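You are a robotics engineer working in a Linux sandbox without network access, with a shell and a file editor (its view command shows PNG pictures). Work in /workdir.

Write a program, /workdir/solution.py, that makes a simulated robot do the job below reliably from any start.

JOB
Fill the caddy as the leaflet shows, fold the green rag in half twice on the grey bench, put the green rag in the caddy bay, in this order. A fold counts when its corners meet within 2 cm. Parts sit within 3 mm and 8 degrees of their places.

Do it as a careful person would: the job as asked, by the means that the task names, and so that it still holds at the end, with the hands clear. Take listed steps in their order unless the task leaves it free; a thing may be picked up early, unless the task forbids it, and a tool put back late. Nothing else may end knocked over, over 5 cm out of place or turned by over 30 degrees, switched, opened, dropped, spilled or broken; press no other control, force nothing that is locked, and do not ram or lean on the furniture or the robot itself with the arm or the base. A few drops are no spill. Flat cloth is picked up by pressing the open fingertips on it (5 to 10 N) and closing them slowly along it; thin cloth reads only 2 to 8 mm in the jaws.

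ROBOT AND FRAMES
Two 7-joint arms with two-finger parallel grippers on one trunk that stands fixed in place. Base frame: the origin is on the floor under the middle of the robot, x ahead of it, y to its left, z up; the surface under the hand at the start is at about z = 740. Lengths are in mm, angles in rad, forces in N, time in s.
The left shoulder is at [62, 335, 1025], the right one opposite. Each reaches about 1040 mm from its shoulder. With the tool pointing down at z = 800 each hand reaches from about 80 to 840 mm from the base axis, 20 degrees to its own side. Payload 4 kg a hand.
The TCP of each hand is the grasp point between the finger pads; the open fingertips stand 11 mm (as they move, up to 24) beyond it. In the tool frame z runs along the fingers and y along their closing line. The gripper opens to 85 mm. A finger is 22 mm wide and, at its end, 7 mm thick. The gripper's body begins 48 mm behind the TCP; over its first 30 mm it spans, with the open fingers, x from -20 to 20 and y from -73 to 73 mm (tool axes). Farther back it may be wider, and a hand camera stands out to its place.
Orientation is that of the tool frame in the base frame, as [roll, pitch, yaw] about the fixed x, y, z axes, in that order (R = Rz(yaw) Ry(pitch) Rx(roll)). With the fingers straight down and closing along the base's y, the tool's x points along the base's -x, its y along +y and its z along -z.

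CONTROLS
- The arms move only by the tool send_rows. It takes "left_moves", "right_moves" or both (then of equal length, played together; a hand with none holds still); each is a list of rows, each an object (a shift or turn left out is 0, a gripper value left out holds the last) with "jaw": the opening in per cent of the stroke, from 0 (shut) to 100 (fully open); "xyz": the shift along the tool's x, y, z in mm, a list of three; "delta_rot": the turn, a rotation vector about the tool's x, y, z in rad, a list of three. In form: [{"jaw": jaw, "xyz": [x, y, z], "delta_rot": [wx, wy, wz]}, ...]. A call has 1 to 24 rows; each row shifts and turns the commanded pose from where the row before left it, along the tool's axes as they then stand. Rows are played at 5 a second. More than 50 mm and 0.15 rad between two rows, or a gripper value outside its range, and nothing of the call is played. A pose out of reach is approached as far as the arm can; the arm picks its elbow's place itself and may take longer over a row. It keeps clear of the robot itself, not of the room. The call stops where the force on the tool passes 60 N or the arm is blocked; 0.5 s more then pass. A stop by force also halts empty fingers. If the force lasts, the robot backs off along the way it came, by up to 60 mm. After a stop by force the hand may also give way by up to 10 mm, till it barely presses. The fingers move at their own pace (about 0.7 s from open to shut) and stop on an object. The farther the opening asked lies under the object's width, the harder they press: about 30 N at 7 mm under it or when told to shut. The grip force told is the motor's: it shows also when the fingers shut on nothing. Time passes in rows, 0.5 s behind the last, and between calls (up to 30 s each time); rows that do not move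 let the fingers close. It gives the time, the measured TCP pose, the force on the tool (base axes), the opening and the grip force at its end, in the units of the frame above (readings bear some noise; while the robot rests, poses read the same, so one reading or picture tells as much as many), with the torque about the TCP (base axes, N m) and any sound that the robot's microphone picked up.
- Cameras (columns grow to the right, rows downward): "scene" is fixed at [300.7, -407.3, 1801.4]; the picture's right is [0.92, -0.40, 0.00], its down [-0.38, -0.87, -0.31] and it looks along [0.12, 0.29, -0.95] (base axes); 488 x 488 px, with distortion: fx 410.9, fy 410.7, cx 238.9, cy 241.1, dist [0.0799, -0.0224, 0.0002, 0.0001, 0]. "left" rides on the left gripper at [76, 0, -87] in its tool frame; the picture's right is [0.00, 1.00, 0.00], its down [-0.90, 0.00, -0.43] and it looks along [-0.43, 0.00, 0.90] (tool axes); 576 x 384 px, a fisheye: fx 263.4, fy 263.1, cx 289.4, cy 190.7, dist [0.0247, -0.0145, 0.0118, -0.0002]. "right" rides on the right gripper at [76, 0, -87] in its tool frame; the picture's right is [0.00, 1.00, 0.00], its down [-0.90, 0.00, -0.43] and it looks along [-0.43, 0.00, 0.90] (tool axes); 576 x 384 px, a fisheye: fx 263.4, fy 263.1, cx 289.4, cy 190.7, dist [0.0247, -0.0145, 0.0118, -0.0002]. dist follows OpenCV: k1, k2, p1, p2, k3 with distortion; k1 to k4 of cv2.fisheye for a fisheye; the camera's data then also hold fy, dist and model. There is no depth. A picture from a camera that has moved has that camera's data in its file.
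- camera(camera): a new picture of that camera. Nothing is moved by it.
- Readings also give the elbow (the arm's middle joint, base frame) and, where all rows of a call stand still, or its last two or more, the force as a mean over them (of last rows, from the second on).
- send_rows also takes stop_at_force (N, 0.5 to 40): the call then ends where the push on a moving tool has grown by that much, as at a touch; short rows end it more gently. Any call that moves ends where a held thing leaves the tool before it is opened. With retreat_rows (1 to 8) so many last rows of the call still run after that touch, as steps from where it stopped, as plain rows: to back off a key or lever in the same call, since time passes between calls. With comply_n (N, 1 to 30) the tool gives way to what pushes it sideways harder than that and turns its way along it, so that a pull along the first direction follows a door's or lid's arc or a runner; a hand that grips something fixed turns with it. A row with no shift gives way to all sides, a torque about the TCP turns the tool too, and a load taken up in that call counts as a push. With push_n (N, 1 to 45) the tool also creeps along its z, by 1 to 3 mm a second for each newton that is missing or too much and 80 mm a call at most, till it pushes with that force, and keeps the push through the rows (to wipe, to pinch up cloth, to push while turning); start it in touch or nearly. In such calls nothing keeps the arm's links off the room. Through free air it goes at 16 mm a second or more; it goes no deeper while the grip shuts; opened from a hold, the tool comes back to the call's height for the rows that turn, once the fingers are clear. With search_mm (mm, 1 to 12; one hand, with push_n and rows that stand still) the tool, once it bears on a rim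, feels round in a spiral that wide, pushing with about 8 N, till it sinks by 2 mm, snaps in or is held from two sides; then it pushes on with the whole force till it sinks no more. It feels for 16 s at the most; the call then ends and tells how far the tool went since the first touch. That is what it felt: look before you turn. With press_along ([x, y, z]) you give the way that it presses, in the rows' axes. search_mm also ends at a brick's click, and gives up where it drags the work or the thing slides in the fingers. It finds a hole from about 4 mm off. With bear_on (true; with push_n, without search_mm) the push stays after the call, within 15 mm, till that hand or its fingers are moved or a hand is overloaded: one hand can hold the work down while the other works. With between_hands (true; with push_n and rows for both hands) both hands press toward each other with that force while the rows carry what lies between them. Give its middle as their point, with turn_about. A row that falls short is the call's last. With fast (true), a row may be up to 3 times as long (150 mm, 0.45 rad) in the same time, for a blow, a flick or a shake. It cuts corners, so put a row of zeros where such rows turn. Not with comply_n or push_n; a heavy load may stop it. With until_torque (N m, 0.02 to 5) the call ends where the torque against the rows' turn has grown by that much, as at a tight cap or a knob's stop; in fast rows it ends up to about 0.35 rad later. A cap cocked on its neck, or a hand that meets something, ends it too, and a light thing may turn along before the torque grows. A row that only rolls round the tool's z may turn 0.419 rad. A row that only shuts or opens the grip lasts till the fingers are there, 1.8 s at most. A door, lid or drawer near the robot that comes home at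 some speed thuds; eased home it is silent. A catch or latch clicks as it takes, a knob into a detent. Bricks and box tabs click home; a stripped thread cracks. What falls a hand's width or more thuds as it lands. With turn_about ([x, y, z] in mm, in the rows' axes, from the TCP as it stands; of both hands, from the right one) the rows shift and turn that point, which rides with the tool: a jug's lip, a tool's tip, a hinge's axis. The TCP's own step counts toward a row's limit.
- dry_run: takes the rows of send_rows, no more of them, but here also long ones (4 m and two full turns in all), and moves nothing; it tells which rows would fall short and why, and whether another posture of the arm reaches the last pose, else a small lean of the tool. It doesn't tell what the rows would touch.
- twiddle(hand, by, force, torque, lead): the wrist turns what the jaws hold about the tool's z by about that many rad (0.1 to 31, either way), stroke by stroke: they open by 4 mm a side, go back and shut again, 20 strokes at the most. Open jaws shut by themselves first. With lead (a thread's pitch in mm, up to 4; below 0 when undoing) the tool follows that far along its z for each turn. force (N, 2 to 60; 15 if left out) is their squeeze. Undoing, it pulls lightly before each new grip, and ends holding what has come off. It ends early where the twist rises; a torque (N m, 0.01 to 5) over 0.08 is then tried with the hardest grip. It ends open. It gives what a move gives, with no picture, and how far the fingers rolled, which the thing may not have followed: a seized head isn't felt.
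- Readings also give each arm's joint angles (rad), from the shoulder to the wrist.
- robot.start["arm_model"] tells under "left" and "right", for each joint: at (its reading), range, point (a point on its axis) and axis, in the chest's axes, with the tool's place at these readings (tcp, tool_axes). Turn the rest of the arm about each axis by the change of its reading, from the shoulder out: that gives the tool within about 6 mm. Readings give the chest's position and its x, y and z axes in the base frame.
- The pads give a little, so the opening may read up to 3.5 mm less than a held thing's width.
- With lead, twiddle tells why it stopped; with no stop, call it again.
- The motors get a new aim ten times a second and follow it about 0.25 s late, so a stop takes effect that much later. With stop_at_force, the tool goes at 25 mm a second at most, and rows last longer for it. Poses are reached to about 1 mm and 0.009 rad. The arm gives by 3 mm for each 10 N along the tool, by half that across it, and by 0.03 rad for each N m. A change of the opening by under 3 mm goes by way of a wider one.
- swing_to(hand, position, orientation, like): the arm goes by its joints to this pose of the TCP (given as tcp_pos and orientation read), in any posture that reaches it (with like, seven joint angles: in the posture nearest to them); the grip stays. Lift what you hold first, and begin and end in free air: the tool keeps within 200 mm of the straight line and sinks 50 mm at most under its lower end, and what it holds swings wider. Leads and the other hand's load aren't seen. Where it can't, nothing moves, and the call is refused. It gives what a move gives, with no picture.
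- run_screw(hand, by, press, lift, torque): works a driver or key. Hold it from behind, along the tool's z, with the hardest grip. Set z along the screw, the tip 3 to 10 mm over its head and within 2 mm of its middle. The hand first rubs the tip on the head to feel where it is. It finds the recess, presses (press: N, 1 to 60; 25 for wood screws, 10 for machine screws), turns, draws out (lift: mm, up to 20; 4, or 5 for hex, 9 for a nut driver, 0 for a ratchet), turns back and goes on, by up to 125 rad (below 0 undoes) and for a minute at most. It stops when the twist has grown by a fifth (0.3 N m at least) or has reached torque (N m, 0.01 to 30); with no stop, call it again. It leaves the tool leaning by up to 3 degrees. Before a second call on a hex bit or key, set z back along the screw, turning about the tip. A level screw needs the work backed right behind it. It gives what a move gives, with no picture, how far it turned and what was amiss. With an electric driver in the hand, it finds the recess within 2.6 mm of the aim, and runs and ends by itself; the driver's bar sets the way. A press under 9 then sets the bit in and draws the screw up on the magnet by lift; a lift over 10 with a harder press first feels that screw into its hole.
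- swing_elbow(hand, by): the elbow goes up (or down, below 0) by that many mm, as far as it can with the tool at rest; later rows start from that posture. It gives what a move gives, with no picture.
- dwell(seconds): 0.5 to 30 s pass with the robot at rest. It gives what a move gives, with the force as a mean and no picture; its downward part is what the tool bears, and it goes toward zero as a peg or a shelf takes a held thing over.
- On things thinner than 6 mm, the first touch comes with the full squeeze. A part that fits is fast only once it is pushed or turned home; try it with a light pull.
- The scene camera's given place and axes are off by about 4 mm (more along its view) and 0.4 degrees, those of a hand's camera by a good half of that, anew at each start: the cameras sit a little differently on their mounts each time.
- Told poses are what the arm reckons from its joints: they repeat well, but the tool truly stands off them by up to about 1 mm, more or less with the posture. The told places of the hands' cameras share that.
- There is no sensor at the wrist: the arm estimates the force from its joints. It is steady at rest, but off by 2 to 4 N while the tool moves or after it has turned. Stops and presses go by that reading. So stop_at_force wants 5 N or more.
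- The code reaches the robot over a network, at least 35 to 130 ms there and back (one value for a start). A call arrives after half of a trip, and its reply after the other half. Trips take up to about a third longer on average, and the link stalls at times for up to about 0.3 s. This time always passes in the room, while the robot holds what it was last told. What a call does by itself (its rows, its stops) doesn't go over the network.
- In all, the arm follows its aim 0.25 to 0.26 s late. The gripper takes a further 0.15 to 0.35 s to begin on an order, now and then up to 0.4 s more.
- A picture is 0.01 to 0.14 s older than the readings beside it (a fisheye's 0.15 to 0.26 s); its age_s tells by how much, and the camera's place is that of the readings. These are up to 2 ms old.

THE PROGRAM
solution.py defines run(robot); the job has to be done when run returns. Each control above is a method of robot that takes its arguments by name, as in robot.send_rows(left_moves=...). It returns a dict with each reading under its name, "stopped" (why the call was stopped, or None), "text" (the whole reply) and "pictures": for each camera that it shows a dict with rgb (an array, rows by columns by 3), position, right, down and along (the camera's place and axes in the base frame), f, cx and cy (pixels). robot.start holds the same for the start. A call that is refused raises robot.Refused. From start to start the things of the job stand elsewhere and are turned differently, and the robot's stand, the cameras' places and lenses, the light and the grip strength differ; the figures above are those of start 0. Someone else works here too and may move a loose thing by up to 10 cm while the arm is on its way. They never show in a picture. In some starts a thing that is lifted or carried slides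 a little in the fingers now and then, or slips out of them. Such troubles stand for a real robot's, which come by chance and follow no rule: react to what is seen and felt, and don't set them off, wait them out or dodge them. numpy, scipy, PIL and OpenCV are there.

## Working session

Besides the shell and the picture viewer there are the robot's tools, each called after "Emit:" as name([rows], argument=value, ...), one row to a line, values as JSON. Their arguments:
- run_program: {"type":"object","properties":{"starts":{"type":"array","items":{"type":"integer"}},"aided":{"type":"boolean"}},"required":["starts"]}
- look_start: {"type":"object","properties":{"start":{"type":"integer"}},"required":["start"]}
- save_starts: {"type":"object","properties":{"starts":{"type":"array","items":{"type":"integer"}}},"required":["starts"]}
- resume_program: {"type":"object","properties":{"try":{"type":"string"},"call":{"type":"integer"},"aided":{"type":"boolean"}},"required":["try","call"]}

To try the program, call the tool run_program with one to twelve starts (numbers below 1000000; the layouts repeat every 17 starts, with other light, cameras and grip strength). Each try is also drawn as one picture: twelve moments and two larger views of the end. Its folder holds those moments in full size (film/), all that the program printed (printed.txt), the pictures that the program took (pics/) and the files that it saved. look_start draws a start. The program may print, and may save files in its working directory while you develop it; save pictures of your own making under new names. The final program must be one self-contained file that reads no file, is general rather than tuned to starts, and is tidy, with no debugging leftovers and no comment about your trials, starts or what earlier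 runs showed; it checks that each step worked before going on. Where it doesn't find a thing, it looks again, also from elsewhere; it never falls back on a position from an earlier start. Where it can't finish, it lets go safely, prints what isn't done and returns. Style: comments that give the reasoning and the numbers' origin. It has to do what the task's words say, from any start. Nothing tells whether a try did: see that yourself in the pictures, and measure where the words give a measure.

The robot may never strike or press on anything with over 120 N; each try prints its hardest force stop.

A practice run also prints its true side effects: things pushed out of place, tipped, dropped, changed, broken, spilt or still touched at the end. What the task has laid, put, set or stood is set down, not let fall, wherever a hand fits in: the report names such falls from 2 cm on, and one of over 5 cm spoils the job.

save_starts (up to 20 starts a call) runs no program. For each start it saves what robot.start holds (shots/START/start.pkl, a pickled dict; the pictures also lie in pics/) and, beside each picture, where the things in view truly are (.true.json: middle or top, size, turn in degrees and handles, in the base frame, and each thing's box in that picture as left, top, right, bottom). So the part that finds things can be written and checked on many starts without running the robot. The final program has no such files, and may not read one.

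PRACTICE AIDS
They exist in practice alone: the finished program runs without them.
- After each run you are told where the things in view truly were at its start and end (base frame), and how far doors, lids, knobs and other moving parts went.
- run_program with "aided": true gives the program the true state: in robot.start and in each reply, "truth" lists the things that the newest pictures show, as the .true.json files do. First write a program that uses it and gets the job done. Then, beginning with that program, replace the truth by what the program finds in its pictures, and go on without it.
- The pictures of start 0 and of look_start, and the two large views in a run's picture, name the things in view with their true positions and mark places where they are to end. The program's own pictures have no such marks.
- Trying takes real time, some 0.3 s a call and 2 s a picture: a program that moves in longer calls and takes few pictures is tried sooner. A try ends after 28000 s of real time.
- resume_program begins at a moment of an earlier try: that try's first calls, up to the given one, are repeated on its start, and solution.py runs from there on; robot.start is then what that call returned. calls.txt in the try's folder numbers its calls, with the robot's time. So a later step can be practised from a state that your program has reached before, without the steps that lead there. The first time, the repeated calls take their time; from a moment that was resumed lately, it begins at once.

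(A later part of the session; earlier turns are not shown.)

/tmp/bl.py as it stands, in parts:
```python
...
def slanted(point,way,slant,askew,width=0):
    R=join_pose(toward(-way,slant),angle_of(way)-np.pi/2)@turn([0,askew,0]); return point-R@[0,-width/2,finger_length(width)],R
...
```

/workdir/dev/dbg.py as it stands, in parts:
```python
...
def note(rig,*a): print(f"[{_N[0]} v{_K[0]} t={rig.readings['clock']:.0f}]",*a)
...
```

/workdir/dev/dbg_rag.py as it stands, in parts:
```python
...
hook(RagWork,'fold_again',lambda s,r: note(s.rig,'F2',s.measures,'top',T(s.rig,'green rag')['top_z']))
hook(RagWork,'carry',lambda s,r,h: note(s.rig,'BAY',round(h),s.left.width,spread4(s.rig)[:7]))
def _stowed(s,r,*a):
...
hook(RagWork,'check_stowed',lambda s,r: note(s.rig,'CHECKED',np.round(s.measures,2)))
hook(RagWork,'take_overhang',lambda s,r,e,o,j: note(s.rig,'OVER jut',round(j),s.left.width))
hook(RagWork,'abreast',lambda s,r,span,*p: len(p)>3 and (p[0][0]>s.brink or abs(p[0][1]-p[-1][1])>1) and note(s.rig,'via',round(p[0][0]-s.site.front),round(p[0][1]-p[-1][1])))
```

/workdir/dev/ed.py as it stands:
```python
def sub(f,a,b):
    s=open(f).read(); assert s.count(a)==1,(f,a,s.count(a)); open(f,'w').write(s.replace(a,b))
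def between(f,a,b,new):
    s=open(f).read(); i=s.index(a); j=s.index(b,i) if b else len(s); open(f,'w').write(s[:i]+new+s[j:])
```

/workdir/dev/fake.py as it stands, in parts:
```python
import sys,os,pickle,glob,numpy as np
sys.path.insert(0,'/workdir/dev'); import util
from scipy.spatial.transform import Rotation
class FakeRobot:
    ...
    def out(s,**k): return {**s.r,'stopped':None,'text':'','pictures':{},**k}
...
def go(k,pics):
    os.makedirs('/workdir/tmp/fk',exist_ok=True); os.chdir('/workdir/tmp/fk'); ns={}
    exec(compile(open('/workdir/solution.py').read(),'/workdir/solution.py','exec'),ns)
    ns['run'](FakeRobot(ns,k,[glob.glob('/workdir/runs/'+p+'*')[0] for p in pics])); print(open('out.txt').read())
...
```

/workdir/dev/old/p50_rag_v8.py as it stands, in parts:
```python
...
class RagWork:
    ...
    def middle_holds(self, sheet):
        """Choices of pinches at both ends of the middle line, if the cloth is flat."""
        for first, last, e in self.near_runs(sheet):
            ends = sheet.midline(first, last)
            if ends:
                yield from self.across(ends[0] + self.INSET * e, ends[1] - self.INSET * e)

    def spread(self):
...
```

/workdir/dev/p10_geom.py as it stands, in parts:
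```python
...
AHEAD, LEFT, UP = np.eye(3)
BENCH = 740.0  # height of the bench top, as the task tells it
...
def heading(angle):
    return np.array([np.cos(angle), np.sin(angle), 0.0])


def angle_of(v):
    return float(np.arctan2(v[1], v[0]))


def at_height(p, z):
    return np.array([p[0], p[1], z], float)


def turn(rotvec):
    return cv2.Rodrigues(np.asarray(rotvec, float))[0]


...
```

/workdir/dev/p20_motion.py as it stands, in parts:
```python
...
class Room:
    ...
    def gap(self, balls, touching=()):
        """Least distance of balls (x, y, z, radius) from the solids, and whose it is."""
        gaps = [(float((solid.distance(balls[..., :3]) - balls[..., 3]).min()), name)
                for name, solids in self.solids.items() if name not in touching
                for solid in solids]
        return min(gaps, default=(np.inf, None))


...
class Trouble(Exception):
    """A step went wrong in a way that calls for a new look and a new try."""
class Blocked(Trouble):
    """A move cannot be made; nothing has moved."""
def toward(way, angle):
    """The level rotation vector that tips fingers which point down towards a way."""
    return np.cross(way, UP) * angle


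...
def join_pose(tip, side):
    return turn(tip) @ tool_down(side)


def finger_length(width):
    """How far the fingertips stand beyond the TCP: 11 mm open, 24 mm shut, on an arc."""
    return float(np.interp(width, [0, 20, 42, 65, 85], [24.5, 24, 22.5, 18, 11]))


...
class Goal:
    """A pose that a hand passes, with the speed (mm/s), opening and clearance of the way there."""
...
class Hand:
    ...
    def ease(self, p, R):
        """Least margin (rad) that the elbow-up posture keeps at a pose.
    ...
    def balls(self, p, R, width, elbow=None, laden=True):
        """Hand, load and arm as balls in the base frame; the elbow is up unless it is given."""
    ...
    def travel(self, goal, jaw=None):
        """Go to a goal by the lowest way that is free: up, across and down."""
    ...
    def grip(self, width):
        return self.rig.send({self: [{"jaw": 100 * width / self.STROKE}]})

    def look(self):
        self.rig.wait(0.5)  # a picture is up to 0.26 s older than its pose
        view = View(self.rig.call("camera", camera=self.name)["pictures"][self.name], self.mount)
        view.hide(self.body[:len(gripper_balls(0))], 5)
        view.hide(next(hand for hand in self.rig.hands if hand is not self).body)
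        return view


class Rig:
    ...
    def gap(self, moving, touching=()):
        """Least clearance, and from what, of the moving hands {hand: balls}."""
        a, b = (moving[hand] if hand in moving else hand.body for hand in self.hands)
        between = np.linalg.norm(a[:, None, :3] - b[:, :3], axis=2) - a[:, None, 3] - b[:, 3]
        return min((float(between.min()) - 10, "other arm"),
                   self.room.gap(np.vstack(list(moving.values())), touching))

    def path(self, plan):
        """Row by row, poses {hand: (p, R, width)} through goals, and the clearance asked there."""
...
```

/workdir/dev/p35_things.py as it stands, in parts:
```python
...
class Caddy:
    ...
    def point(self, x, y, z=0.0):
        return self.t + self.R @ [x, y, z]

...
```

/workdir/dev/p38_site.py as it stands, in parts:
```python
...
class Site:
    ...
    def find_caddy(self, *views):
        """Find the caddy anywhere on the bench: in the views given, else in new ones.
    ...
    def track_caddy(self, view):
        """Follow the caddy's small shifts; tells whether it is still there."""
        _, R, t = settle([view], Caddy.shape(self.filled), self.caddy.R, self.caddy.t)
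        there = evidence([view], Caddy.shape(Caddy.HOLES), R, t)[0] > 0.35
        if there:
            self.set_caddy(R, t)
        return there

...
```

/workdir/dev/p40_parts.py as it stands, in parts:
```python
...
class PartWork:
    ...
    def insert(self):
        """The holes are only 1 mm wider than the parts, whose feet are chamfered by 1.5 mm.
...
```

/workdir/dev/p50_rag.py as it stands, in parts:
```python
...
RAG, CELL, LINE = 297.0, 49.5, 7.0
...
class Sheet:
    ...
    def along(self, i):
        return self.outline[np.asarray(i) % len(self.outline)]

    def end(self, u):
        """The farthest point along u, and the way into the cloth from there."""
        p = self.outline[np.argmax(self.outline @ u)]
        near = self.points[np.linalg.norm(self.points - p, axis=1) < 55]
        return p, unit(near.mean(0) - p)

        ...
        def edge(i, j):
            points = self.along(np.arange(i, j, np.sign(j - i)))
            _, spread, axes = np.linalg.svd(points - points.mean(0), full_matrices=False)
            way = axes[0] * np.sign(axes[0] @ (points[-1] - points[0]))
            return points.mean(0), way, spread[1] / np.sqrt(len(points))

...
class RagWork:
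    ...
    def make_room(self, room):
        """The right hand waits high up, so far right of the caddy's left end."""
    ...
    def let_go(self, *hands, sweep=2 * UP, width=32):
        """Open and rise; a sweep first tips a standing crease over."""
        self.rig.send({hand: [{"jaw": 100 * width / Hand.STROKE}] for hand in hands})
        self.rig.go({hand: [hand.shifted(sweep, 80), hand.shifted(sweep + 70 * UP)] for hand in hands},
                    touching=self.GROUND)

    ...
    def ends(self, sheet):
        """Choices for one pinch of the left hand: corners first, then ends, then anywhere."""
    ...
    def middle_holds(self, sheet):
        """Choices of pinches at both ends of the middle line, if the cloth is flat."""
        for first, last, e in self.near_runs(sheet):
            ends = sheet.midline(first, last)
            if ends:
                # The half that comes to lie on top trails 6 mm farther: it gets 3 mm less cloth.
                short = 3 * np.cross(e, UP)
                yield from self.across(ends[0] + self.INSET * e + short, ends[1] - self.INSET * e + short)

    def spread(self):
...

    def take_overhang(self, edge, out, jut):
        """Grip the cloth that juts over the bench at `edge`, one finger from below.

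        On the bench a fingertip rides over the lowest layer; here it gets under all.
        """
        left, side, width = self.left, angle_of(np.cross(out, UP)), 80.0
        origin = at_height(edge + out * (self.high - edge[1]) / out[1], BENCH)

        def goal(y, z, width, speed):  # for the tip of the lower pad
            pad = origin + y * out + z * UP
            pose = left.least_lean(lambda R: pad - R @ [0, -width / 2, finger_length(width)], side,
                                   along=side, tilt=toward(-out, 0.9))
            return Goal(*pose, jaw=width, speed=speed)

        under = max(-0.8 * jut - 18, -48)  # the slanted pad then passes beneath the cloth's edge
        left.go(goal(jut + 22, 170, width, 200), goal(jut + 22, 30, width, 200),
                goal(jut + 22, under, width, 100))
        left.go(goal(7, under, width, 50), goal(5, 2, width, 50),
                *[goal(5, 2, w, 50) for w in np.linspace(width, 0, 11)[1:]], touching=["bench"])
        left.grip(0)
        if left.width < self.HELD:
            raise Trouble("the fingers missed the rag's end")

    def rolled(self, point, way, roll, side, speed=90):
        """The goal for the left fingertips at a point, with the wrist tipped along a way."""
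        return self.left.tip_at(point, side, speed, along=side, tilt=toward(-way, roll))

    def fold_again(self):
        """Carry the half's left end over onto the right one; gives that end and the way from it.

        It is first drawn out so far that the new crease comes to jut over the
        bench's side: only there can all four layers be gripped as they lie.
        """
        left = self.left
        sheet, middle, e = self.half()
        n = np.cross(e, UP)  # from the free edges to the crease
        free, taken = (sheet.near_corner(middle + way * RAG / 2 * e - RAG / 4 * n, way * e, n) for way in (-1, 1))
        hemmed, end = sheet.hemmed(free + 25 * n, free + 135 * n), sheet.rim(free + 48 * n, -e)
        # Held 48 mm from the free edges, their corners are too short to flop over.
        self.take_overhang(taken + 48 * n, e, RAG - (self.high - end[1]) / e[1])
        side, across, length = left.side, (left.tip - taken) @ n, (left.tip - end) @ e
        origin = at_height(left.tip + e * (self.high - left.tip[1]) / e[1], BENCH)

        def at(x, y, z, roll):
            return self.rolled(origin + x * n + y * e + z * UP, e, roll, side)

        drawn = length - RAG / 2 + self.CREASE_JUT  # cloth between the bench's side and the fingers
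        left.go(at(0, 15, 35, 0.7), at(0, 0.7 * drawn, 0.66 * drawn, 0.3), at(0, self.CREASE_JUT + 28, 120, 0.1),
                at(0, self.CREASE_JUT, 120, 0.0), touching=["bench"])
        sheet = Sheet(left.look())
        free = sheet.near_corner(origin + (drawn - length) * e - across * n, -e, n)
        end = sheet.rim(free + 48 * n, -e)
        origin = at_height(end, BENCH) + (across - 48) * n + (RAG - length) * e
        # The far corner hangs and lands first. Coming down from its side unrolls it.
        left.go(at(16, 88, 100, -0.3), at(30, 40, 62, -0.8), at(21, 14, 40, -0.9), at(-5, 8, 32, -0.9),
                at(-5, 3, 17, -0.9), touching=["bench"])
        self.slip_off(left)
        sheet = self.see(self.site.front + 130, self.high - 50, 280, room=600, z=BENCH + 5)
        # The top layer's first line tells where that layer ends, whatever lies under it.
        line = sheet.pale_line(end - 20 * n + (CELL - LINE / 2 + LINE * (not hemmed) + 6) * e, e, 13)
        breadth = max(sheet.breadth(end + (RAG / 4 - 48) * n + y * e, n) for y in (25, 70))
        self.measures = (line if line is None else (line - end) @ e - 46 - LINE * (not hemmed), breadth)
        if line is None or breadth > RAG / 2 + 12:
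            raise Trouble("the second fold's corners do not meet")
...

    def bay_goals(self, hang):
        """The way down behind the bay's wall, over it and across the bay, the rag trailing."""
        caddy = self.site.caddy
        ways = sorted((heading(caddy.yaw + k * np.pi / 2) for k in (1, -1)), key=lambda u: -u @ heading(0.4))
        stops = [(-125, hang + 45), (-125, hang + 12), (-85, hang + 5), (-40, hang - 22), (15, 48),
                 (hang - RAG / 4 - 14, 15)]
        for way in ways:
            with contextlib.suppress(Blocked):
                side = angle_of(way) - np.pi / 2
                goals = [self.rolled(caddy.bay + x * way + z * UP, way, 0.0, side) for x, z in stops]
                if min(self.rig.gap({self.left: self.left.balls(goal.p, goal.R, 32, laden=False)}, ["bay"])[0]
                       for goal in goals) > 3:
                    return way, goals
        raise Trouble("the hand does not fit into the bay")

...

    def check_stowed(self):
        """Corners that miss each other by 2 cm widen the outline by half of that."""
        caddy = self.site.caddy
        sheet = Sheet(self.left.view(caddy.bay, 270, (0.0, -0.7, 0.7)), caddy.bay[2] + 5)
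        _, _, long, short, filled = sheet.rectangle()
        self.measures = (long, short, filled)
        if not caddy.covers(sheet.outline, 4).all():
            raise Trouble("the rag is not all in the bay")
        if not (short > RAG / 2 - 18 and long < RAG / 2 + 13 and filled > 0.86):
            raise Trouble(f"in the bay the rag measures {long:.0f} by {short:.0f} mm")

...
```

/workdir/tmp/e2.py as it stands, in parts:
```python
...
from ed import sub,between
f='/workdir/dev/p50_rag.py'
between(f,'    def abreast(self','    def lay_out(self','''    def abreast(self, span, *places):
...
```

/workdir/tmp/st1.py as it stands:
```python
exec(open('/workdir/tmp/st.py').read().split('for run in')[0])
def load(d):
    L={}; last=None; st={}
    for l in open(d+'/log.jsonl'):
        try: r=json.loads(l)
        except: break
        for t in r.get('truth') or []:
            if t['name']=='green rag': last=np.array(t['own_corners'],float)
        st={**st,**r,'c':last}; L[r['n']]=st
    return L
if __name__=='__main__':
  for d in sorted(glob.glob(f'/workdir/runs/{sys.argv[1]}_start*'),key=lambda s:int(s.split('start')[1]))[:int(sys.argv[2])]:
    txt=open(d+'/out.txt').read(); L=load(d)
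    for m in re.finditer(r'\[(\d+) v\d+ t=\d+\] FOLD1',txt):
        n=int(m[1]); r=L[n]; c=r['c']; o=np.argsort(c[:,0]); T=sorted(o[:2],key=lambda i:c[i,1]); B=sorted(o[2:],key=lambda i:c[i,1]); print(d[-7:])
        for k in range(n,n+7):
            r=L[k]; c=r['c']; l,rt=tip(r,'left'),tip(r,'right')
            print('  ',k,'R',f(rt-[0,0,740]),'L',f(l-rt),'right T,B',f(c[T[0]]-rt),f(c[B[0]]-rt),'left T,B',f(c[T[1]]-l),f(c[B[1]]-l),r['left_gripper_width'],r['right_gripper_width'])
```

View /workdir/tmp/a.png

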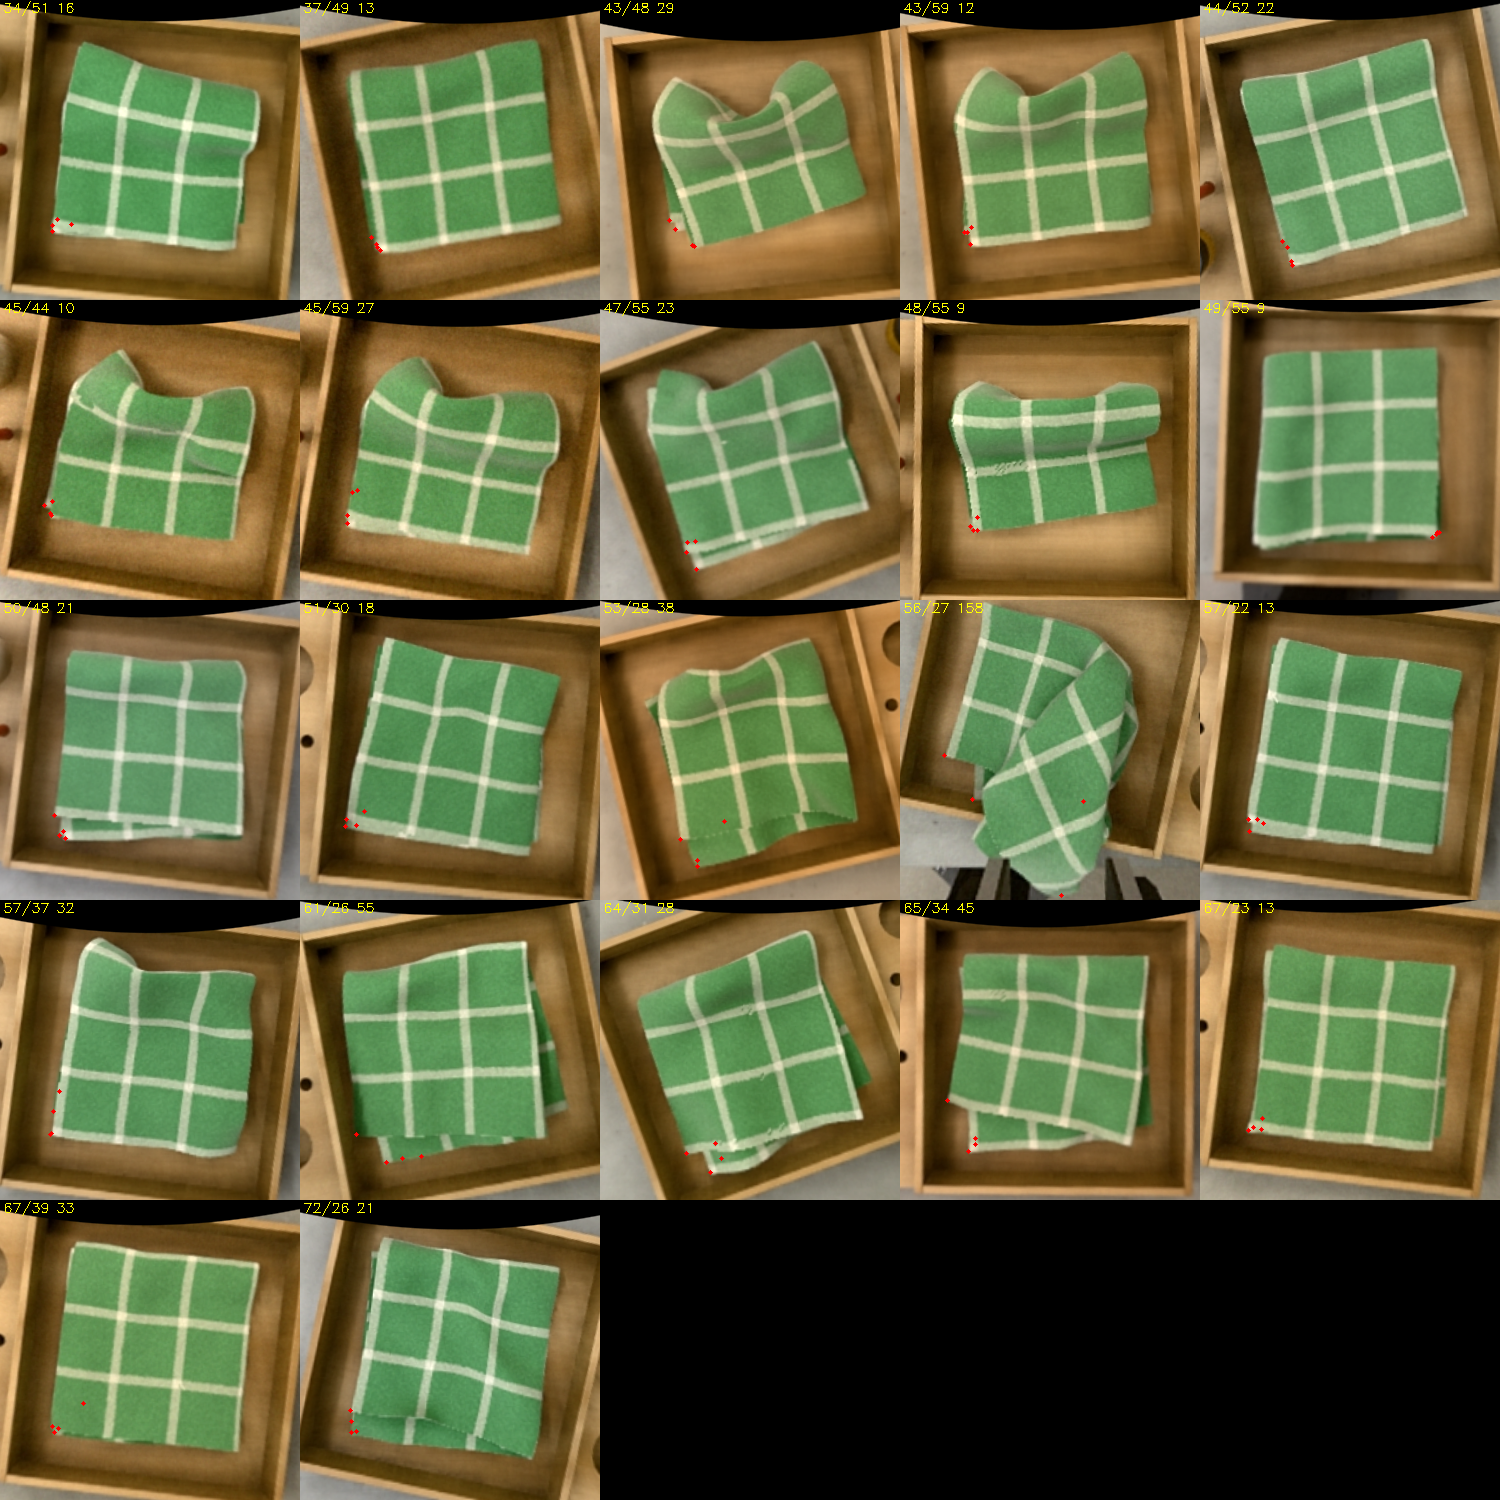

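```bash
cd /workdir; export OMP_NUM_THREADS=1; cat tmp/st2.py; python3 tmp/st2.py 059 060; python3 tmp/st4.py 060 51 61 65 72 67
```

```text
exec(open('/workdir/tmp/st1.py').read().split("if __name__")[0])
for run in sys.argv[1:]:
  for d in sorted(glob.glob(f'/workdir/runs/{run}_start*'),key=lambda s:int(s.split('start')[1])):
    try: txt=open(d+'/out.txt').read(); L=load(d)
    except: continue
    for m in re.finditer(r'\[(\d+) v\d+ t=\d+\] (FOLD1|F2|BAY|STOWED|OVER)(.*)',txt):
        n=int(m[1]); r=L[n]; c=r['c']
        if m[2]=='FOLD1':
            o=np.argsort(c[:,0]); T=sorted(o[:2],key=lambda i:c[i,1]); B=sorted(o[2:],key=lambda i:c[i,1]); ids=[B[0],T[0],T[1],B[1]]
        if m[2]=='F2': q=c[ids]-c[ids[0]]; print(d[-7:],'bench out',f(-q[:,1]),'side',f(-q[:,0]),end=' ')
        if m[2]=='OVER' and 'jut' in m[3] and int(m[3].split()[1])>36: print(m[3],end=' ')
        if m[2]=='BAY': q=c[ids]-c[ids[0]]; print('hang',f(-(c[ids]-tip(r,'left'))[:,2]),end=' ')
        if m[2]=='STOWED':
            R=Rotation.from_euler('xyz',r['left_orientation']).as_matrix(); u=R[:,1]*[1,1,0]; u/=np.linalg.norm(u); v=R[:,0]*[1,1,0]; v/=np.linalg.norm(v)
            u*=np.sign((c.mean(0)-tip(r,'left'))@u); v*=np.sign((c.mean(0)-tip(r,'left'))@v); q=c[ids]-c[ids[0]]
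            print('bay out',f(q@u),'side',f(q@v),'z',f(c[ids,2]-746))
start34 bench out ( -0, -6, 13, -0) side ( -0,  7, -1, -0)  jut 63 7.5 hang (106, 97,102, 90) bay out (  0, -3,  6,  0) side (  0, 11, 14, 14) z (  1,  1,  2,  6)
start37 bench out ( -0, -6,  2, -4) side ( -0,  1, -3, -0)  jut 67 8.5 hang (107, 96, 98, 86) bay out (  0, -7,  2,  5) side (  0,  3, -1, -3) z (  1,  2,  3,  4)
start43 bench out ( -0,-11,  8,  1) side ( -0,  3, -8,-10)  jut 55 7.7 hang ( 90, 77, 85, 72) bay out (  0, -8, 14, 15) side (  0,  3,-13,-15) z (  1,  4,  1,  3)
start43 bench out ( -0,  2, -0, -0) side ( -0,  4,  7,  4)  jut 61 8.0 hang (106,103, 96, 88) bay out (  0,  3,  2, 12) side (  0,  3,  5,  1) z (  1,  2,  4,  4)
start44 bench out ( -0, -8, 12, -2) side ( -0,  4,-17, -2)  jut 63 8.0 hang (104, 92,107, 92) bay out (  0, -6, 15, 11) side (  0,  3, -1, -1) z (  1,  2,  1,  3)
start45 bench out ( -0, -0,  4,  1) side ( -0,  8,  3, -2)  jut 58 6.7 hang ( 86, 88, 91, 80) bay out (  0,  3, 10,  8) side (  0,  5, -2, -1) z (  1,  3,  3,  5)
start45 bench out ( -0,-10, 13,  1) side ( -0,  9,  1, -3)  jut 61 5.2 hang ( 89, 84,100, 85) bay out (  0,  2, 27, 19) side (  0,  4,  4,  4) z (  1,  3,  1,  6)
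start47 bench out ( -0, -7,  9, -7) side ( -0,  5,  3,  2)  jut 67 8.5 hang (100, 93,105, 84) bay out (  0, -1, 22,  5) side (  0,  6,  7,  8) z (  1,  2,  1,  4)
start48 bench out ( -0, -3,  4, -4) side ( -0,  6,-10, -6)  jut 59 7.6 hang ( 85, 75, 76, 63) bay out (  0,  6,  9,  9) side (  0,  6, -0,  3) z (  1,  3,  4,  6)
start49 bench out ( -0, -7, -5,-11) side ( -0,  7, -8, -8)  jut 50 8.1 hang (117,109,108, 96) bay out (  0, -4, -0, -5) side (  0,  4, -2, -5) z (  1,  1,  7, 18)
start50 bench out ( -0, -9,  7,-17) side ( -0,  6,-15, -3)  jut 41 5.9 hang (124,115,119, 87) bay out (  0,  0,  3,-16) side (  0,  1, -3,  6) z (  1, 10, 10, 14)
start51 bench out ( -0, -1,  2, -2) side ( -0,  7,  8,  5)  jut 50 6.5 hang (106,108,109, 97) bay out (  0, 11, 12,  6) side (  0,  5, 13, 13) z (  1,  2,  4,  5)
start53 bench out ( -0,-10,  6, -4) side ( -0,  4,  2, -3) hang (114,125,136,104) bay out (  0, 21, 26, -1) side (  0, 27, 28, 34) z (  1, 11, 11, 19)
start54 bench out ( -0,-10,  3,-14) side ( -0,  5,  2,  6)  jut 52 16.0 start56 bench out ( -0, -3, -0, -2) side ( -0,  7,  6,  2)  jut 39 12.0 hang (135,158,208,101) bay out (  0,-12, 77,-29) side (  0,-87,-89, 29) z ( 10,  1,-15,  9)
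start57 bench out ( -0, -7,  4, -2) side ( -0,  1, 10,  8)  jut 41 8.0 hang (117,114,120,107) bay out (  0,  2, 10, -0) side (  0, -5,  5,  7) z (  1,  2,  2,  3)
start57 bench out ( -0, 11, 23, 26) side ( -0, -7,-15,-20)  jut 49 4.8 hang ( 96,100,102,101) bay out (  0, 16, 32, 32) side (  0,  3,  1,  1) z (  1,  1,  5,  7)
start61 bench out ( -0, -6, -2, -9) side ( -0,  3,  9, 12)  jut 40 4.4 hang (130,125,126, 96) bay out (  0, -1, -0,-26) side (  0, 15, 28, 48) z (  1,  1,  1,  1)
start64 bench out ( -0,  1,  8,  1) side ( -0,  5, 14, 15)  jut 39 6.1 hang (123,124,128,102) bay out (  0, 13, 20, -1) side (  0, -0, 11, 24) z (  1,  1,  3,  1)
start65 bench out ( -0, -9, -3,-14) side ( -0,  4,  4,  1)  jut 40 3.5 hang (119,114,119, 71) bay out (  0,  3,  8,-34) side (  0, -1,  4, 20) z (  1,  7, 10, 16)
start67 bench out ( -0, -3, -3, -4) side ( -0,  5, 17,  8)  jut 42 9.1 hang (115,119,119,114) bay out (  0,  8,  9,  5) side (  0, -1,  9,  4) z (  1,  3,  7,  9)
start67 bench out ( -0,  4,  8,  7) side ( -0,  4,  3, -1)  jut 44 6.8 hang (111,113,111,100) bay out (  0, 22, 25, 19) side (  0, 17, 20, 22) z (  1,  1,  2,  6)
start72 bench out ( -0, -5,  8, -7) side ( -0,  3,-14,  2) hang (118,124,125,103) bay out (  0,  7,  9,-13) side (  0, -6, -2, -1) z (  1,  1,  2, 15)
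start51
   1 w 80.0 abs (  0,  0,  1) ( -7,  1,  2) ( -8, -2,  4) ( -5,  2,  6)
   2 w 6.5 abs ( -3,  4,  1) ( -9,  5,  2) (-10,  2,  4) ( -7, 14,  6)
   3 w 6.5 abs ( -3,  4,  1) ( -9,  5,  2) (-10,  2,  4) ( -7, 14,  6)
   4 w 3.1 h302 (-66, 38,-104) (-80, 22,-107) (-83,  7,-108) (-75,-11,-97) len (129,135,136,123)
   5 w 3.7 h154 (-60, 37,-106) (-78, 17,-108) (-80, -5,-109) (-75, -6,-97) len (127,134,135,123)
   8 w 3.7 h26 (-76,-75,-19) (-81,-86,-18) (-88,-86,-16) (-88,-77,-15) len (109,119,124,118)
   9 w 32.5 h21 (-73,-74,-14) (-78,-85,-13) (-85,-87,-11) (-85,-80,-10) len (104,116,122,117)
   10 w 32.5 h115 (-73,-110,-108) (-78,-121,-107) (-86,-122,-105) (-86,-116,-104) len (171,180,183,178)
start61
   1 w 80.9 abs (  0,  0,  1) ( -3,  6,  2) ( -9,  2,  4) (-12,  9,  7)
   2 w 4.4 abs (  0,  2,  1) ( -3,  8,  2) (-10,  4,  3) (-17, 31,  5)
   3 w 4.4 abs (  0,  2,  1) ( -3,  8,  2) (-10,  4,  3) (-17, 31,  5)
   4 w 3.7 h300 (-39, 23,-128) (-53, 20,-121) (-68, 14,-122) (-73, 20,-90) len (136,134,140,117)
   5 w 3.7 h163 (-36, 14,-130) (-48, 14,-125) (-60, 10,-126) (-69, 18,-96) len (135,134,140,119)
   8 w 3.7 h25 (-44,-107,-18) (-60,-106,-18) (-74,-106,-18) (-92,-79,-18) len (117,123,131,123)
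   9 w 31.6 h25 (-44,-107,-18) (-60,-106,-18) (-73,-107,-18) (-92,-80,-18) len (117,123,130,124)
   10 w 31.6 h115 (-43,-141,-108) (-58,-140,-108) (-71,-141,-108) (-91,-115,-108) len (183,186,191,182)
start65
   1 w 80.3 abs (  0,  0,  1) ( -4,  9, 11) ( -4,  3,  9) ( -1, 14, 20)
   2 w 4.0 abs ( -1,  0,  1) ( -6,  9, 10) ( -7,  5, 10) ( -6, 31, 17)
   3 w 3.5 abs ( -1,  1,  1) ( -6, 10, 10) ( -7,  6, 10) ( -6, 32, 16)
   4 w 3.3 h300 (-69, 17,-119) (-75,  3,-115) (-74,  1,-119) (-71,-44,-75) len (139,137,140,112)
   5 w 3.3 h160 (-68, 18,-120) (-75,  8,-115) (-74,  6,-120) (-75,-43,-72) len (138,137,140,113)
   8 w 3.5 h29 (-65,-98,-22) (-65,-101,-16) (-69,-106,-14) (-85,-64,-10) len (120,121,127,107)
   9 w 32.3 h30 (-66,-97,-23) (-65,-100,-17) (-70,-105,-15) (-85,-63, -9) len (119,120,127,106)
   10 w 31.9 h115 (-61,-133,-108) (-60,-136,-102) (-65,-141,-99) (-81,-99,-93) len (181,180,184,158)
start67
   1 w 80.3 abs (  0,  0,  1) ( -5,  3,  3) (-17,  3, 15) ( -8,  4, 18)
   2 w 9.1 abs (  0,  0,  1) ( -5,  3,  3) (-15,  2, 15) ( -5,  8, 17)
   3 w 9.1 abs (  0,  0,  1) ( -5,  3,  3) (-15,  2, 15) ( -5,  8, 17)
   4 w 4.7 h302 (-73, 27,-113) (-74,  4,-118) (-77,-12,-120) (-64,-14,-113) len (137,139,143,131)
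   6 w 4.7 h163 (-66, 24,-116) (-71,  4,-119) (-78, -8,-119) (-63,-11,-114) len (136,139,143,131)
   9 w 5.2 h21 (-67,-97,-14) (-66,-105,-12) (-77,-107, -9) (-72,-103, -7) len (119,125,132,126)
   10 w 32.0 h20 (-67,-97,-13) (-66,-105,-11) (-76,-106, -7) (-71,-103, -5) len (119,125,131,125)
   11 w 32.0 h114 (-64,-134,-107) (-63,-142,-105) (-73,-144,-101) (-69,-140,-99) len (184,188,191,185)
start67
   1 w 80.1 abs (  0,  0,  1) ( -4, -4,  2) ( -3, -8,  3) (  1, -7,  5)
   2 w 6.8 abs (  1,  0,  1) ( -3, -4,  2) ( -2, -8,  3) (  3, -4,  5)
   3 w 6.8 abs (  1,  0,  1) ( -3, -4,  2) ( -2, -8,  3) (  3, -4,  5)
   4 w 6.0 h302 (-48, 44,-110) (-68, 28,-113) (-71, 23,-111) (-76, -4,-101) len (128,134,133,126)
   5 w 5.2 h160 (-49, 38,-110) (-69, 23,-113) (-74,  9,-110) (-79,-13,-99) len (126,135,133,127)
   8 w 5.2 h22 (-50,-69,-15) (-67,-92,-15) (-70,-95,-15) (-71,-91,-12) len ( 87,115,119,116)
   9 w 32.5 h22 (-49,-69,-15) (-67,-92,-15) (-70,-95,-15) (-71,-91,-12) len ( 87,114,119,116)
   10 w 32.5 h115 (-48,-106,-108) (-65,-129,-108) (-67,-132,-107) (-69,-126,-103) len (159,180,183,177)
start72
   1 w 80.3 abs (  0,  0,  2) ( -3,  5,  3) ( 14, -8,  3) ( -2,  7, 33)
   2 w 5.2 abs (  1, -1,  2) ( -2,  5,  3) ( 14, -4,  6) (  4, 20, 27)
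   3 w 4.4 abs (  2,  0,  2) ( -1,  5,  3) ( 14, -4,  6) (  4, 20, 27)
   4 w 3.9 h301 (-71, -2,-117) (-65, -3,-122) (-65, -4,-124) (-53,-29,-102) len (137,138,140,119)
   5 w 3.6 h170 (-67, -8,-119) (-61, -5,-125) (-63, -7,-126) (-53,-30,-104) len (136,139,141,120)
   8 w 4.4 h24 (-69,-105,-17) (-64,-112,-17) (-68,-114,-16) (-68,-91, -2) len (127,130,134,114)
   9 w 32.5 h25 (-69,-105,-18) (-64,-112,-18) (-67,-114,-17) (-68,-92, -3) len (127,130,134,114)
   10 w 32.5 h114 (-70,-139,-107) (-64,-146,-107) (-68,-147,-106) (-68,-126,-93) len (188,192,194,171)
```

```bash
cd /workdir/dev; cp p50_rag.py p50_060.bak; cat > /tmp/e1.py <<'EOF'
import sys; sys.path.insert(0,'/workdir/dev')
from ed import *
f='/workdir/dev/p50_rag.py'
sub(f,'''                # The half that comes to lie on top trails 6 mm farther: it gets 3 mm less cloth.
                short = 3 * np.cross(e, UP)
                yield from self.across(ends[0] + self.INSET * e + short, ends[1] - self.INSET * e + short)
''','''                yield from self.across(ends[0] + self.INSET * e, ends[1] - self.INSET * e)
''')
between(f,'    def take_overhang(self','    def fold_again(self','''    def slanted(self, point, way, slant, askew=0.0, slack=0.0, width=0.0, speed=90):
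        """The goal that brings the tip of the left hand's lower pad to a point.

        The wrist is tipped by `slant` along a way, and by `askew` in the plane of
        the pads. If the arm cannot take that, the latter may be `slack` off.
        """
        for more in sorted(np.arange(-slack, slack + 0.01, 0.03), key=abs):
            R = join_pose(toward(-way, slant), angle_of(way) - np.pi / 2) @ turn([0, askew + more, 0])
            p = point - R @ [0, -width / 2, finger_length(width)]
            if self.left.ease(p, R) > 0.04 + 0.04 * bool(slack):
                return Goal(p, R, width, speed)
        raise Blocked(f"the left hand cannot reach {np.round(point)}")

    def take_overhang(self, edge, out, layers, askew=0.0):
        """Grip the cloth that juts over the bench at `edge`, one finger from below; gives the slant.

        On the bench a fingertip rides over the lowest layer; here it gets under all.
        The fingers lie as level as the arm allows, or the upper one drags the top layer along.
        """
        left, width, jut = self.left, 80.0, (edge[1] - self.high) / out[1]
        origin = at_height(edge - jut * out, BENCH)
        under = -45  # the lower pad then passes beneath an edge that droops

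        def goal(y, z, slant, speed=50, width=width, slack=0.0):
            return self.slanted(origin + y * out + z * UP, out, slant, askew, slack, width, speed)

        for slant, slack in [(slant, 0.0) for slant in np.arange(1.45, 0.9, -0.05)] + [(0.9, 0.9)]:
            with contextlib.suppress(Blocked):
                closing = [goal(7, under, slant, slack=slack)]
                closing += [goal(5, 2, slant, width=w, slack=slack) for w in np.linspace(width, 0, 11)]
                left.go(goal(jut + 26, 170, min(slant, 0.9), 200, slack=0.9), goal(jut + 26, 30, slant, 200, slack=0.9),
                        goal(jut + 26, under, slant, 100, slack=0.9))
                break
        else:
            raise Trouble("the hand cannot get at the rag's end")
        left.go(*closing, touching=["bench"])
        left.grip(0)
        # Fresh in the grip, a layer reads up to 2.4 mm; more than that is a bunch that works loose.
        if not self.HELD < left.width < 2.4 * layers + 1:
            raise Trouble(f"the grip on the rag's end reads {left.width:.1f} mm")
        return slant

''')
sub(f,'''self.take_overhang(taken + 48 * n, e, RAG - (self.high - end[1]) / e[1])
        side, across, length = left.side, (left.tip - taken) @ n, (left.tip - end) @ e''','''self.take_overhang(taken + 48 * n + ((end - taken) @ e + RAG) * e, e, 2)
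        across, length = (left.tip - taken) @ n, (left.tip - end) @ e''')
sub(f,'''        def at(x, y, z, roll):
            return self.rolled(origin + x * n + y * e + z * UP, e, roll, side)
''','''        def at(x, y, z, slant):
            return self.slanted(origin + x * n + y * e + z * UP, e, slant, slack=0.9)
''')
sub(f,'''at(-5, 8, 32, -0.9),
                at(-5, 3, 17, -0.9)''','''at(-1, 8, 32, -0.9),
                at(-1, 3, 17, -0.9)''')
between(f,'    def bay_goals(self','    def check_stowed(self','''    def bay_path(self, hang, askews=(0.2, 0.3, 0.1, 0.0, 0.4, 0.5)):
        """Down behind the bay's wall, over it and across the bay, the rag trailing: way, askew and goals.

        The hand keeps one attitude, as each turn in the cloth's plane skews the layers.
        """
        caddy = self.site.caddy
        ways = sorted((heading(caddy.yaw + k * np.pi / 2) for k in (1, -1)), key=lambda u: -u @ heading(0.4))
        stops = [(-160, hang + 45), (-160, hang + 12), (-85, hang + 5), (-40, hang - 22), (15, 48),
                 (hang - RAG / 4 - 14, 15)]
        for slack, way, askew in itertools.product((0.0, 0.9), ways, askews):
            with contextlib.suppress(Blocked):
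                goals = [self.slanted(caddy.bay + x * way + z * UP, way, 0.0, askew, slack) for x, z in stops]
                if min(self.rig.gap({self.left: self.left.balls(goal.p, goal.R, 32, laden=False)}, ["bay"])[0]
                       for goal in goals) > 3:
                    return way, askew, goals
        raise Trouble("the hand does not fit into the bay")

    def carry(self, hang, askew):
        """Bring the hanging rag before the bay, and see that the caddy is still there."""
        left, site, waiting = self.left, self.site, Goal(self.left.p, self.left.R)
        left.load = np.array([(x, 0, Hand.SHUT + hang - 22, 22) for x in range(-60, 61, 30)], float)
        try:
            left.travel(self.bay_path(hang, [askew])[2][0])
            if not site.track_caddy(left.look()):
                left.travel(waiting)
                site.find_caddy()
                self.make_room(600)
                left.travel(self.bay_path(hang, [askew])[2][0])
        finally:
            left.load = np.empty((0, 4))

    def stow(self, end, out):
        """Take the folded rag by its last crease and lay it in the bay; gives the way it was drawn."""
        left = self.left
        askew = self.bay_path(RAG / 2 - self.CREASE_JUT)[1]
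        # The crease droops, and so seems nearer in a picture than it is.
        slant = self.take_overhang(end + RAG / 2 * out, out, 4, askew)
        hang = (left.tip - end) @ out
        # It is reared up about its free end, so that it stays over the bench if it slips.
        foot = left.tip - hang * out
        left.go(*[self.slanted(foot + reach * (np.cos(rise) * out + np.sin(rise) * UP), out,
                               np.clip(1.5 - rise, 0, slant), askew, 0.9)
                  for rise, reach in ((0.4, hang + 4), (0.8, hang + 8), (1.2, hang + 14), (1.5, 190))],
                touching=["bench"])
        self.carry(hang, askew)
        if left.width < 2 * self.HELD:
            raise Trouble("the rag is slipping")
        way, _, goals = self.bay_path(hang, [askew])
        left.go(*goals, touching=["bay"])
        self.let_go(left, sweep=36 * way + 24 * UP)
        return way

''')
f='/workdir/dev/dbg_rag.py'
sub(f,"lambda s,r,h: note(s.rig,'BAY',round(h),","lambda s,r,h,a: note(s.rig,'BAY',round(h),a,")
sub(f,"lambda s,r,e,o,j: note(s.rig,'OVER jut',round(j),s.left.width)","lambda s,r,e,o,*a: note(s.rig,'OVER jut',round(e[1]-s.high),s.left.width,round(r,2))")
EOF
python3 /tmp/e1.py; cat dbg.py arm.py fake.py t_rag.py | head -150
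```

```text
# ---- development hooks (not part of the final program)
import time as _time, pickle as _pickle, json as _json, traceback as _tb
_T0=_time.time()
np.set_printoptions(precision=1,suppress=True,linewidth=200)
_N=[0]; _K=[0]; _TRUTH={}
_oldcall=Rig.call
_LOG=open('log.jsonl','w'); _OUT=open('out.txt','w'); _print=print
def print(*a,**k): _print(*a,file=_OUT,flush=True)
def _call(self,control,**a):
    _N[0]+=1
    rep=_oldcall(self,control,**a)
    for t in rep.get('truth') or []: _TRUTH[t['name']]=t
    if rep.get('stopped') and 'as was asked' not in rep['stopped']: print(f'  !{_N[0]} STOP',rep['stopped'][:160])
    if control=='send_rows':
        extra=[k+': '+str(v) for k,v in rep.items() if not k.startswith(('head pan','left_','right_','chest','truth','pictures','text','stopped','clock')) and 'joints allow' not in k and not k.startswith(('stop','hardest'))]
        if extra: print(f'  !{_N[0]}',[e.replace('approached as far as the arm can','').replace('(1 is at the shoulder)','')[:200] for e in extra])
    rec={k:v for k,v in rep.items() if k not in('pictures','text')}
    rec['n']=_N[0]; rec['control']=control; rec['real']=round(_time.time()-_T0,1)
    rec['args']={k:v for k,v in a.items() if not k.endswith('_moves')}
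    if control=='camera':
        _K[0]+=1; _pickle.dump((rep['pictures'][a['camera']],rep.get('truth'),{**{k:v for k,v in self.readings.items() if k.startswith(('left_','right_'))},'mount':getattr(self,a['camera']).mount if a['camera']!='scene' else None}),open(f"v{_K[0]:03d}_{_N[0]}{a['camera'][0]}.pkl",'wb'))
    _LOG.write(_json.dumps(rec,default=str)+'\n'); _LOG.flush()
    return rep
Rig.call=_call
_oldinit=Rig.__init__
def _init(self,robot): _pickle.dump({k:v for k,v in robot.start.items() if k!='pictures'},open('start.pkl','wb')); _oldinit(self,robot)
Rig.__init__=_init
def T(rig,name):
    for t in rig.readings.get('truth') or []: _TRUTH[t['name']]=t
    return _TRUTH.get(name)
def note(rig,*a): print(f"[{_N[0]} v{_K[0]} t={rig.readings['clock']:.0f}]",*a)
def corners(rig):
    t=T(rig,'green rag'); return np.array(t['own_corners']) if t else None
def spread4(rig):
    c=corners(rig); d=np.linalg.norm(c[:,None,:2]-c[None,:,:2],axis=2); o=np.argsort(c[:,2]); r=(c-c.mean(0)).round().astype(int)
    return f"max {d.max():.0f} x {r[:,0].tolist()} y {r[:,1].tolist()} z {(c[:,2]-740).astype(int).tolist()}"
def hook(cls,name,after=None,before=None):
    old=getattr(cls,name)
    def new(self,*a,**k):
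        if before: before(self,*a,**k)
        r=old(self,*a,**k)
        if after: after(self,r,*a,**k)
        return r
    setattr(cls,name,new)
ARM={'left': {'at': [0.32934, 0.61488, -0.38083, 0.92276, 0.21572, 1.63625, 2.50909], 'range': [[-3.05433, 3.05433], [-2.19911, 2.19911], [-3.05433, 3.05433], [0.03491, 2.53073], [-3.05433, 3.05433], [-2.04204, 2.04204], [-3.05433, 3.05433]], 'point': [[60.0, 330.0, -128.4], [61.7, 335.1, 0.0], [178.7, 301.9, 171.8], [289.8, 257.6, 345.0], [454.0, 130.0, 360.2], [539.2, 67.5, 367.2], [539.1, 67.2, 199.7]], 'axis': [[0.0, 0.0, -1.0], [0.3234, 0.9463, 0.0], [0.5459, -0.1866, 0.8168], [0.5875, 0.7803, -0.2145], [0.8057, -0.5886, 0.066], [0.5899, 0.8075, -0.0008], [0.0, -0.001, -1.0]], 'slides': [False, False, False, False, False, False, False], 'tcp': [539.1, 67.0, 57.7], 'tool_axes': [[-1.0, -0.0016, 0.0], [-0.0016, 1.0, -0.001], [0.0, -0.001, -1.0]]}, 'right': {'at': [0.41609, 0.55519, 0.97232, 1.46852, -0.46234, 1.35909, -2.55795], 'range': [[-3.05433, 3.05433], [-2.19911, 2.19911], [-3.05433, 3.05433], [0.03491, 2.53073], [-3.05433, 3.05433], [-2.04204, 2.04204], [-3.05433, 3.05433]], 'point': [[60.0, -330.0, -128.4], [62.2, -334.9, 0.0], [166.2, -295.9, 178.8], [270.3, -246.0, 354.8], [443.2, -353.0, 308.5], [529.8, -409.8, 286.4], [530.2, -409.6, 119.0]], 'axis': [[0.0, 0.0, 1.0], [-0.4042, 0.9147, 0.0], [-0.4821, -0.213, -0.8498], [0.4145, 0.7991, -0.4355], [-0.817, 0.5375, 0.2086], [0.5497, 0.8353, 0.0008], [-0.0018, 0.0002, 1.0]], 'slides': [False, False, False, False, False, False, False], 'tcp': [530.5, -409.7, -23.1], 'tool_axes': [[-1.0, -0.0016, -0.0018], [-0.0016, 1.0, -0.0002], [0.0018, -0.0002, -1.0]]}}
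import sys,os,pickle,glob,numpy as np
sys.path.insert(0,'/workdir/dev'); import util
from scipy.spatial.transform import Rotation
class FakeRobot:
    """kinematics only; pictures come from a list of saved files"""
    class Refused(Exception): pass
    def __init__(s,ns,k,pics):
        s.ns=ns; s.start=util.start(k); s.truth=[t for t in pickle.load(open('/workdir/tmp/lay.pkl','rb'))[k].values()]; s.start['truth']=s.truth
        s.r={k:v for k,v in s.start.items() if k not in('pictures','arm_model')}; s.pics=list(pics); s.rig=ns['Rig'](s); s.held=2.6
    def out(s,**k): return {**s.r,'stopped':None,'text':'','pictures':{},**k}
    def dwell(s,seconds): s.r['clock']+=seconds; return s.out()
    def swing_to(s,hand,position,orientation,like): s.r[hand+'_joint angles']=like; return s.out()
    def swing_elbow(s,hand,by): return s.out()
    def camera(s,camera):
        x=pickle.load(open(s.pics.pop(0) if len(s.pics)>1 else s.pics[0],'rb')); 
        if isinstance(x,tuple): s.r['truth']=x[1]+[t for t in s.truth if t['name'] not in [a['name'] for a in x[1]]]
        return s.out(pictures={camera:x[0] if isinstance(x,tuple) else x})
    def send_rows(s,stop_at_force=None,fast=False,**a):
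        for h in s.rig.hands:
            rows=a.get(h.name+'_moves') or []; n=h.name; assert len(rows)<=24
            if stop_at_force: rows=rows[:2]
            p=np.array(s.r[n+'_tcp_pos']); R=Rotation.from_euler('xyz',s.r[n+'_orientation']).as_matrix(); q=np.array(s.r[n+'_joint angles'])
            for row in rows:
                d=np.array(row.get('xyz',[0,0,0.])); w=np.array(row.get('delta_rot',[0,0,0.])); assert np.linalg.norm(d)<=50*(1+2*fast) and np.linalg.norm(w)<=.15*(1+2*fast),row
                p=p+R@d; R=R@Rotation.from_rotvec(w).as_matrix()
                if 'jaw' in row: assert 0<=row['jaw']<=100; s.r[n+'_gripper_width']=max(row['jaw']*.85,s.held)
            if rows:
                q2=h.posture(p,R); q=q if q2 is None else q2
                s.r.update({n+'_tcp_pos':p.tolist(),n+'_orientation':Rotation.from_matrix(R).as_euler('xyz').tolist(),n+'_joint angles':q.tolist(),n+'_elbow':h.arm.forward(q)[2][3].tolist()})
        s.r['clock']+=.2*max(len(a.get(k) or []) for k in('left_moves','right_moves'))+.5
        return s.out(stopped='as was asked' if stop_at_force else None)
def go(k,pics):
    os.makedirs('/workdir/tmp/fk',exist_ok=True); os.chdir('/workdir/tmp/fk'); ns={}
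    exec(compile(open('/workdir/solution.py').read(),'/workdir/solution.py','exec'),ns)
    ns['run'](FakeRobot(ns,k,[glob.glob('/workdir/runs/'+p+'*')[0] for p in pics])); print(open('out.txt').read())
if __name__=='__main__': go(int(sys.argv[1]),sys.argv[2:])
def run(robot):
    rig=Rig(robot)
    try:
        k=layout(rig); site=true_site(rig,k)
        site.solids["clutter"]=[Box([site.front + 665, (site.left + site.wall) / 2, BENCH], [330, site.left - site.wall, 100]),Box([site.front + 670, site.left + 470, BENCH], [700, 600, 40])]
        for h in rig.hands: site.go_home(h)
        w=RagWork(rig,site); note(rig,'layout',k)
        w.fold_and_stow()
    except Trouble as e: note(rig,'TROUBLE',e,getattr(w,'measures',None))
    except Exception: print(_tb.format_exc()[-900:])
```

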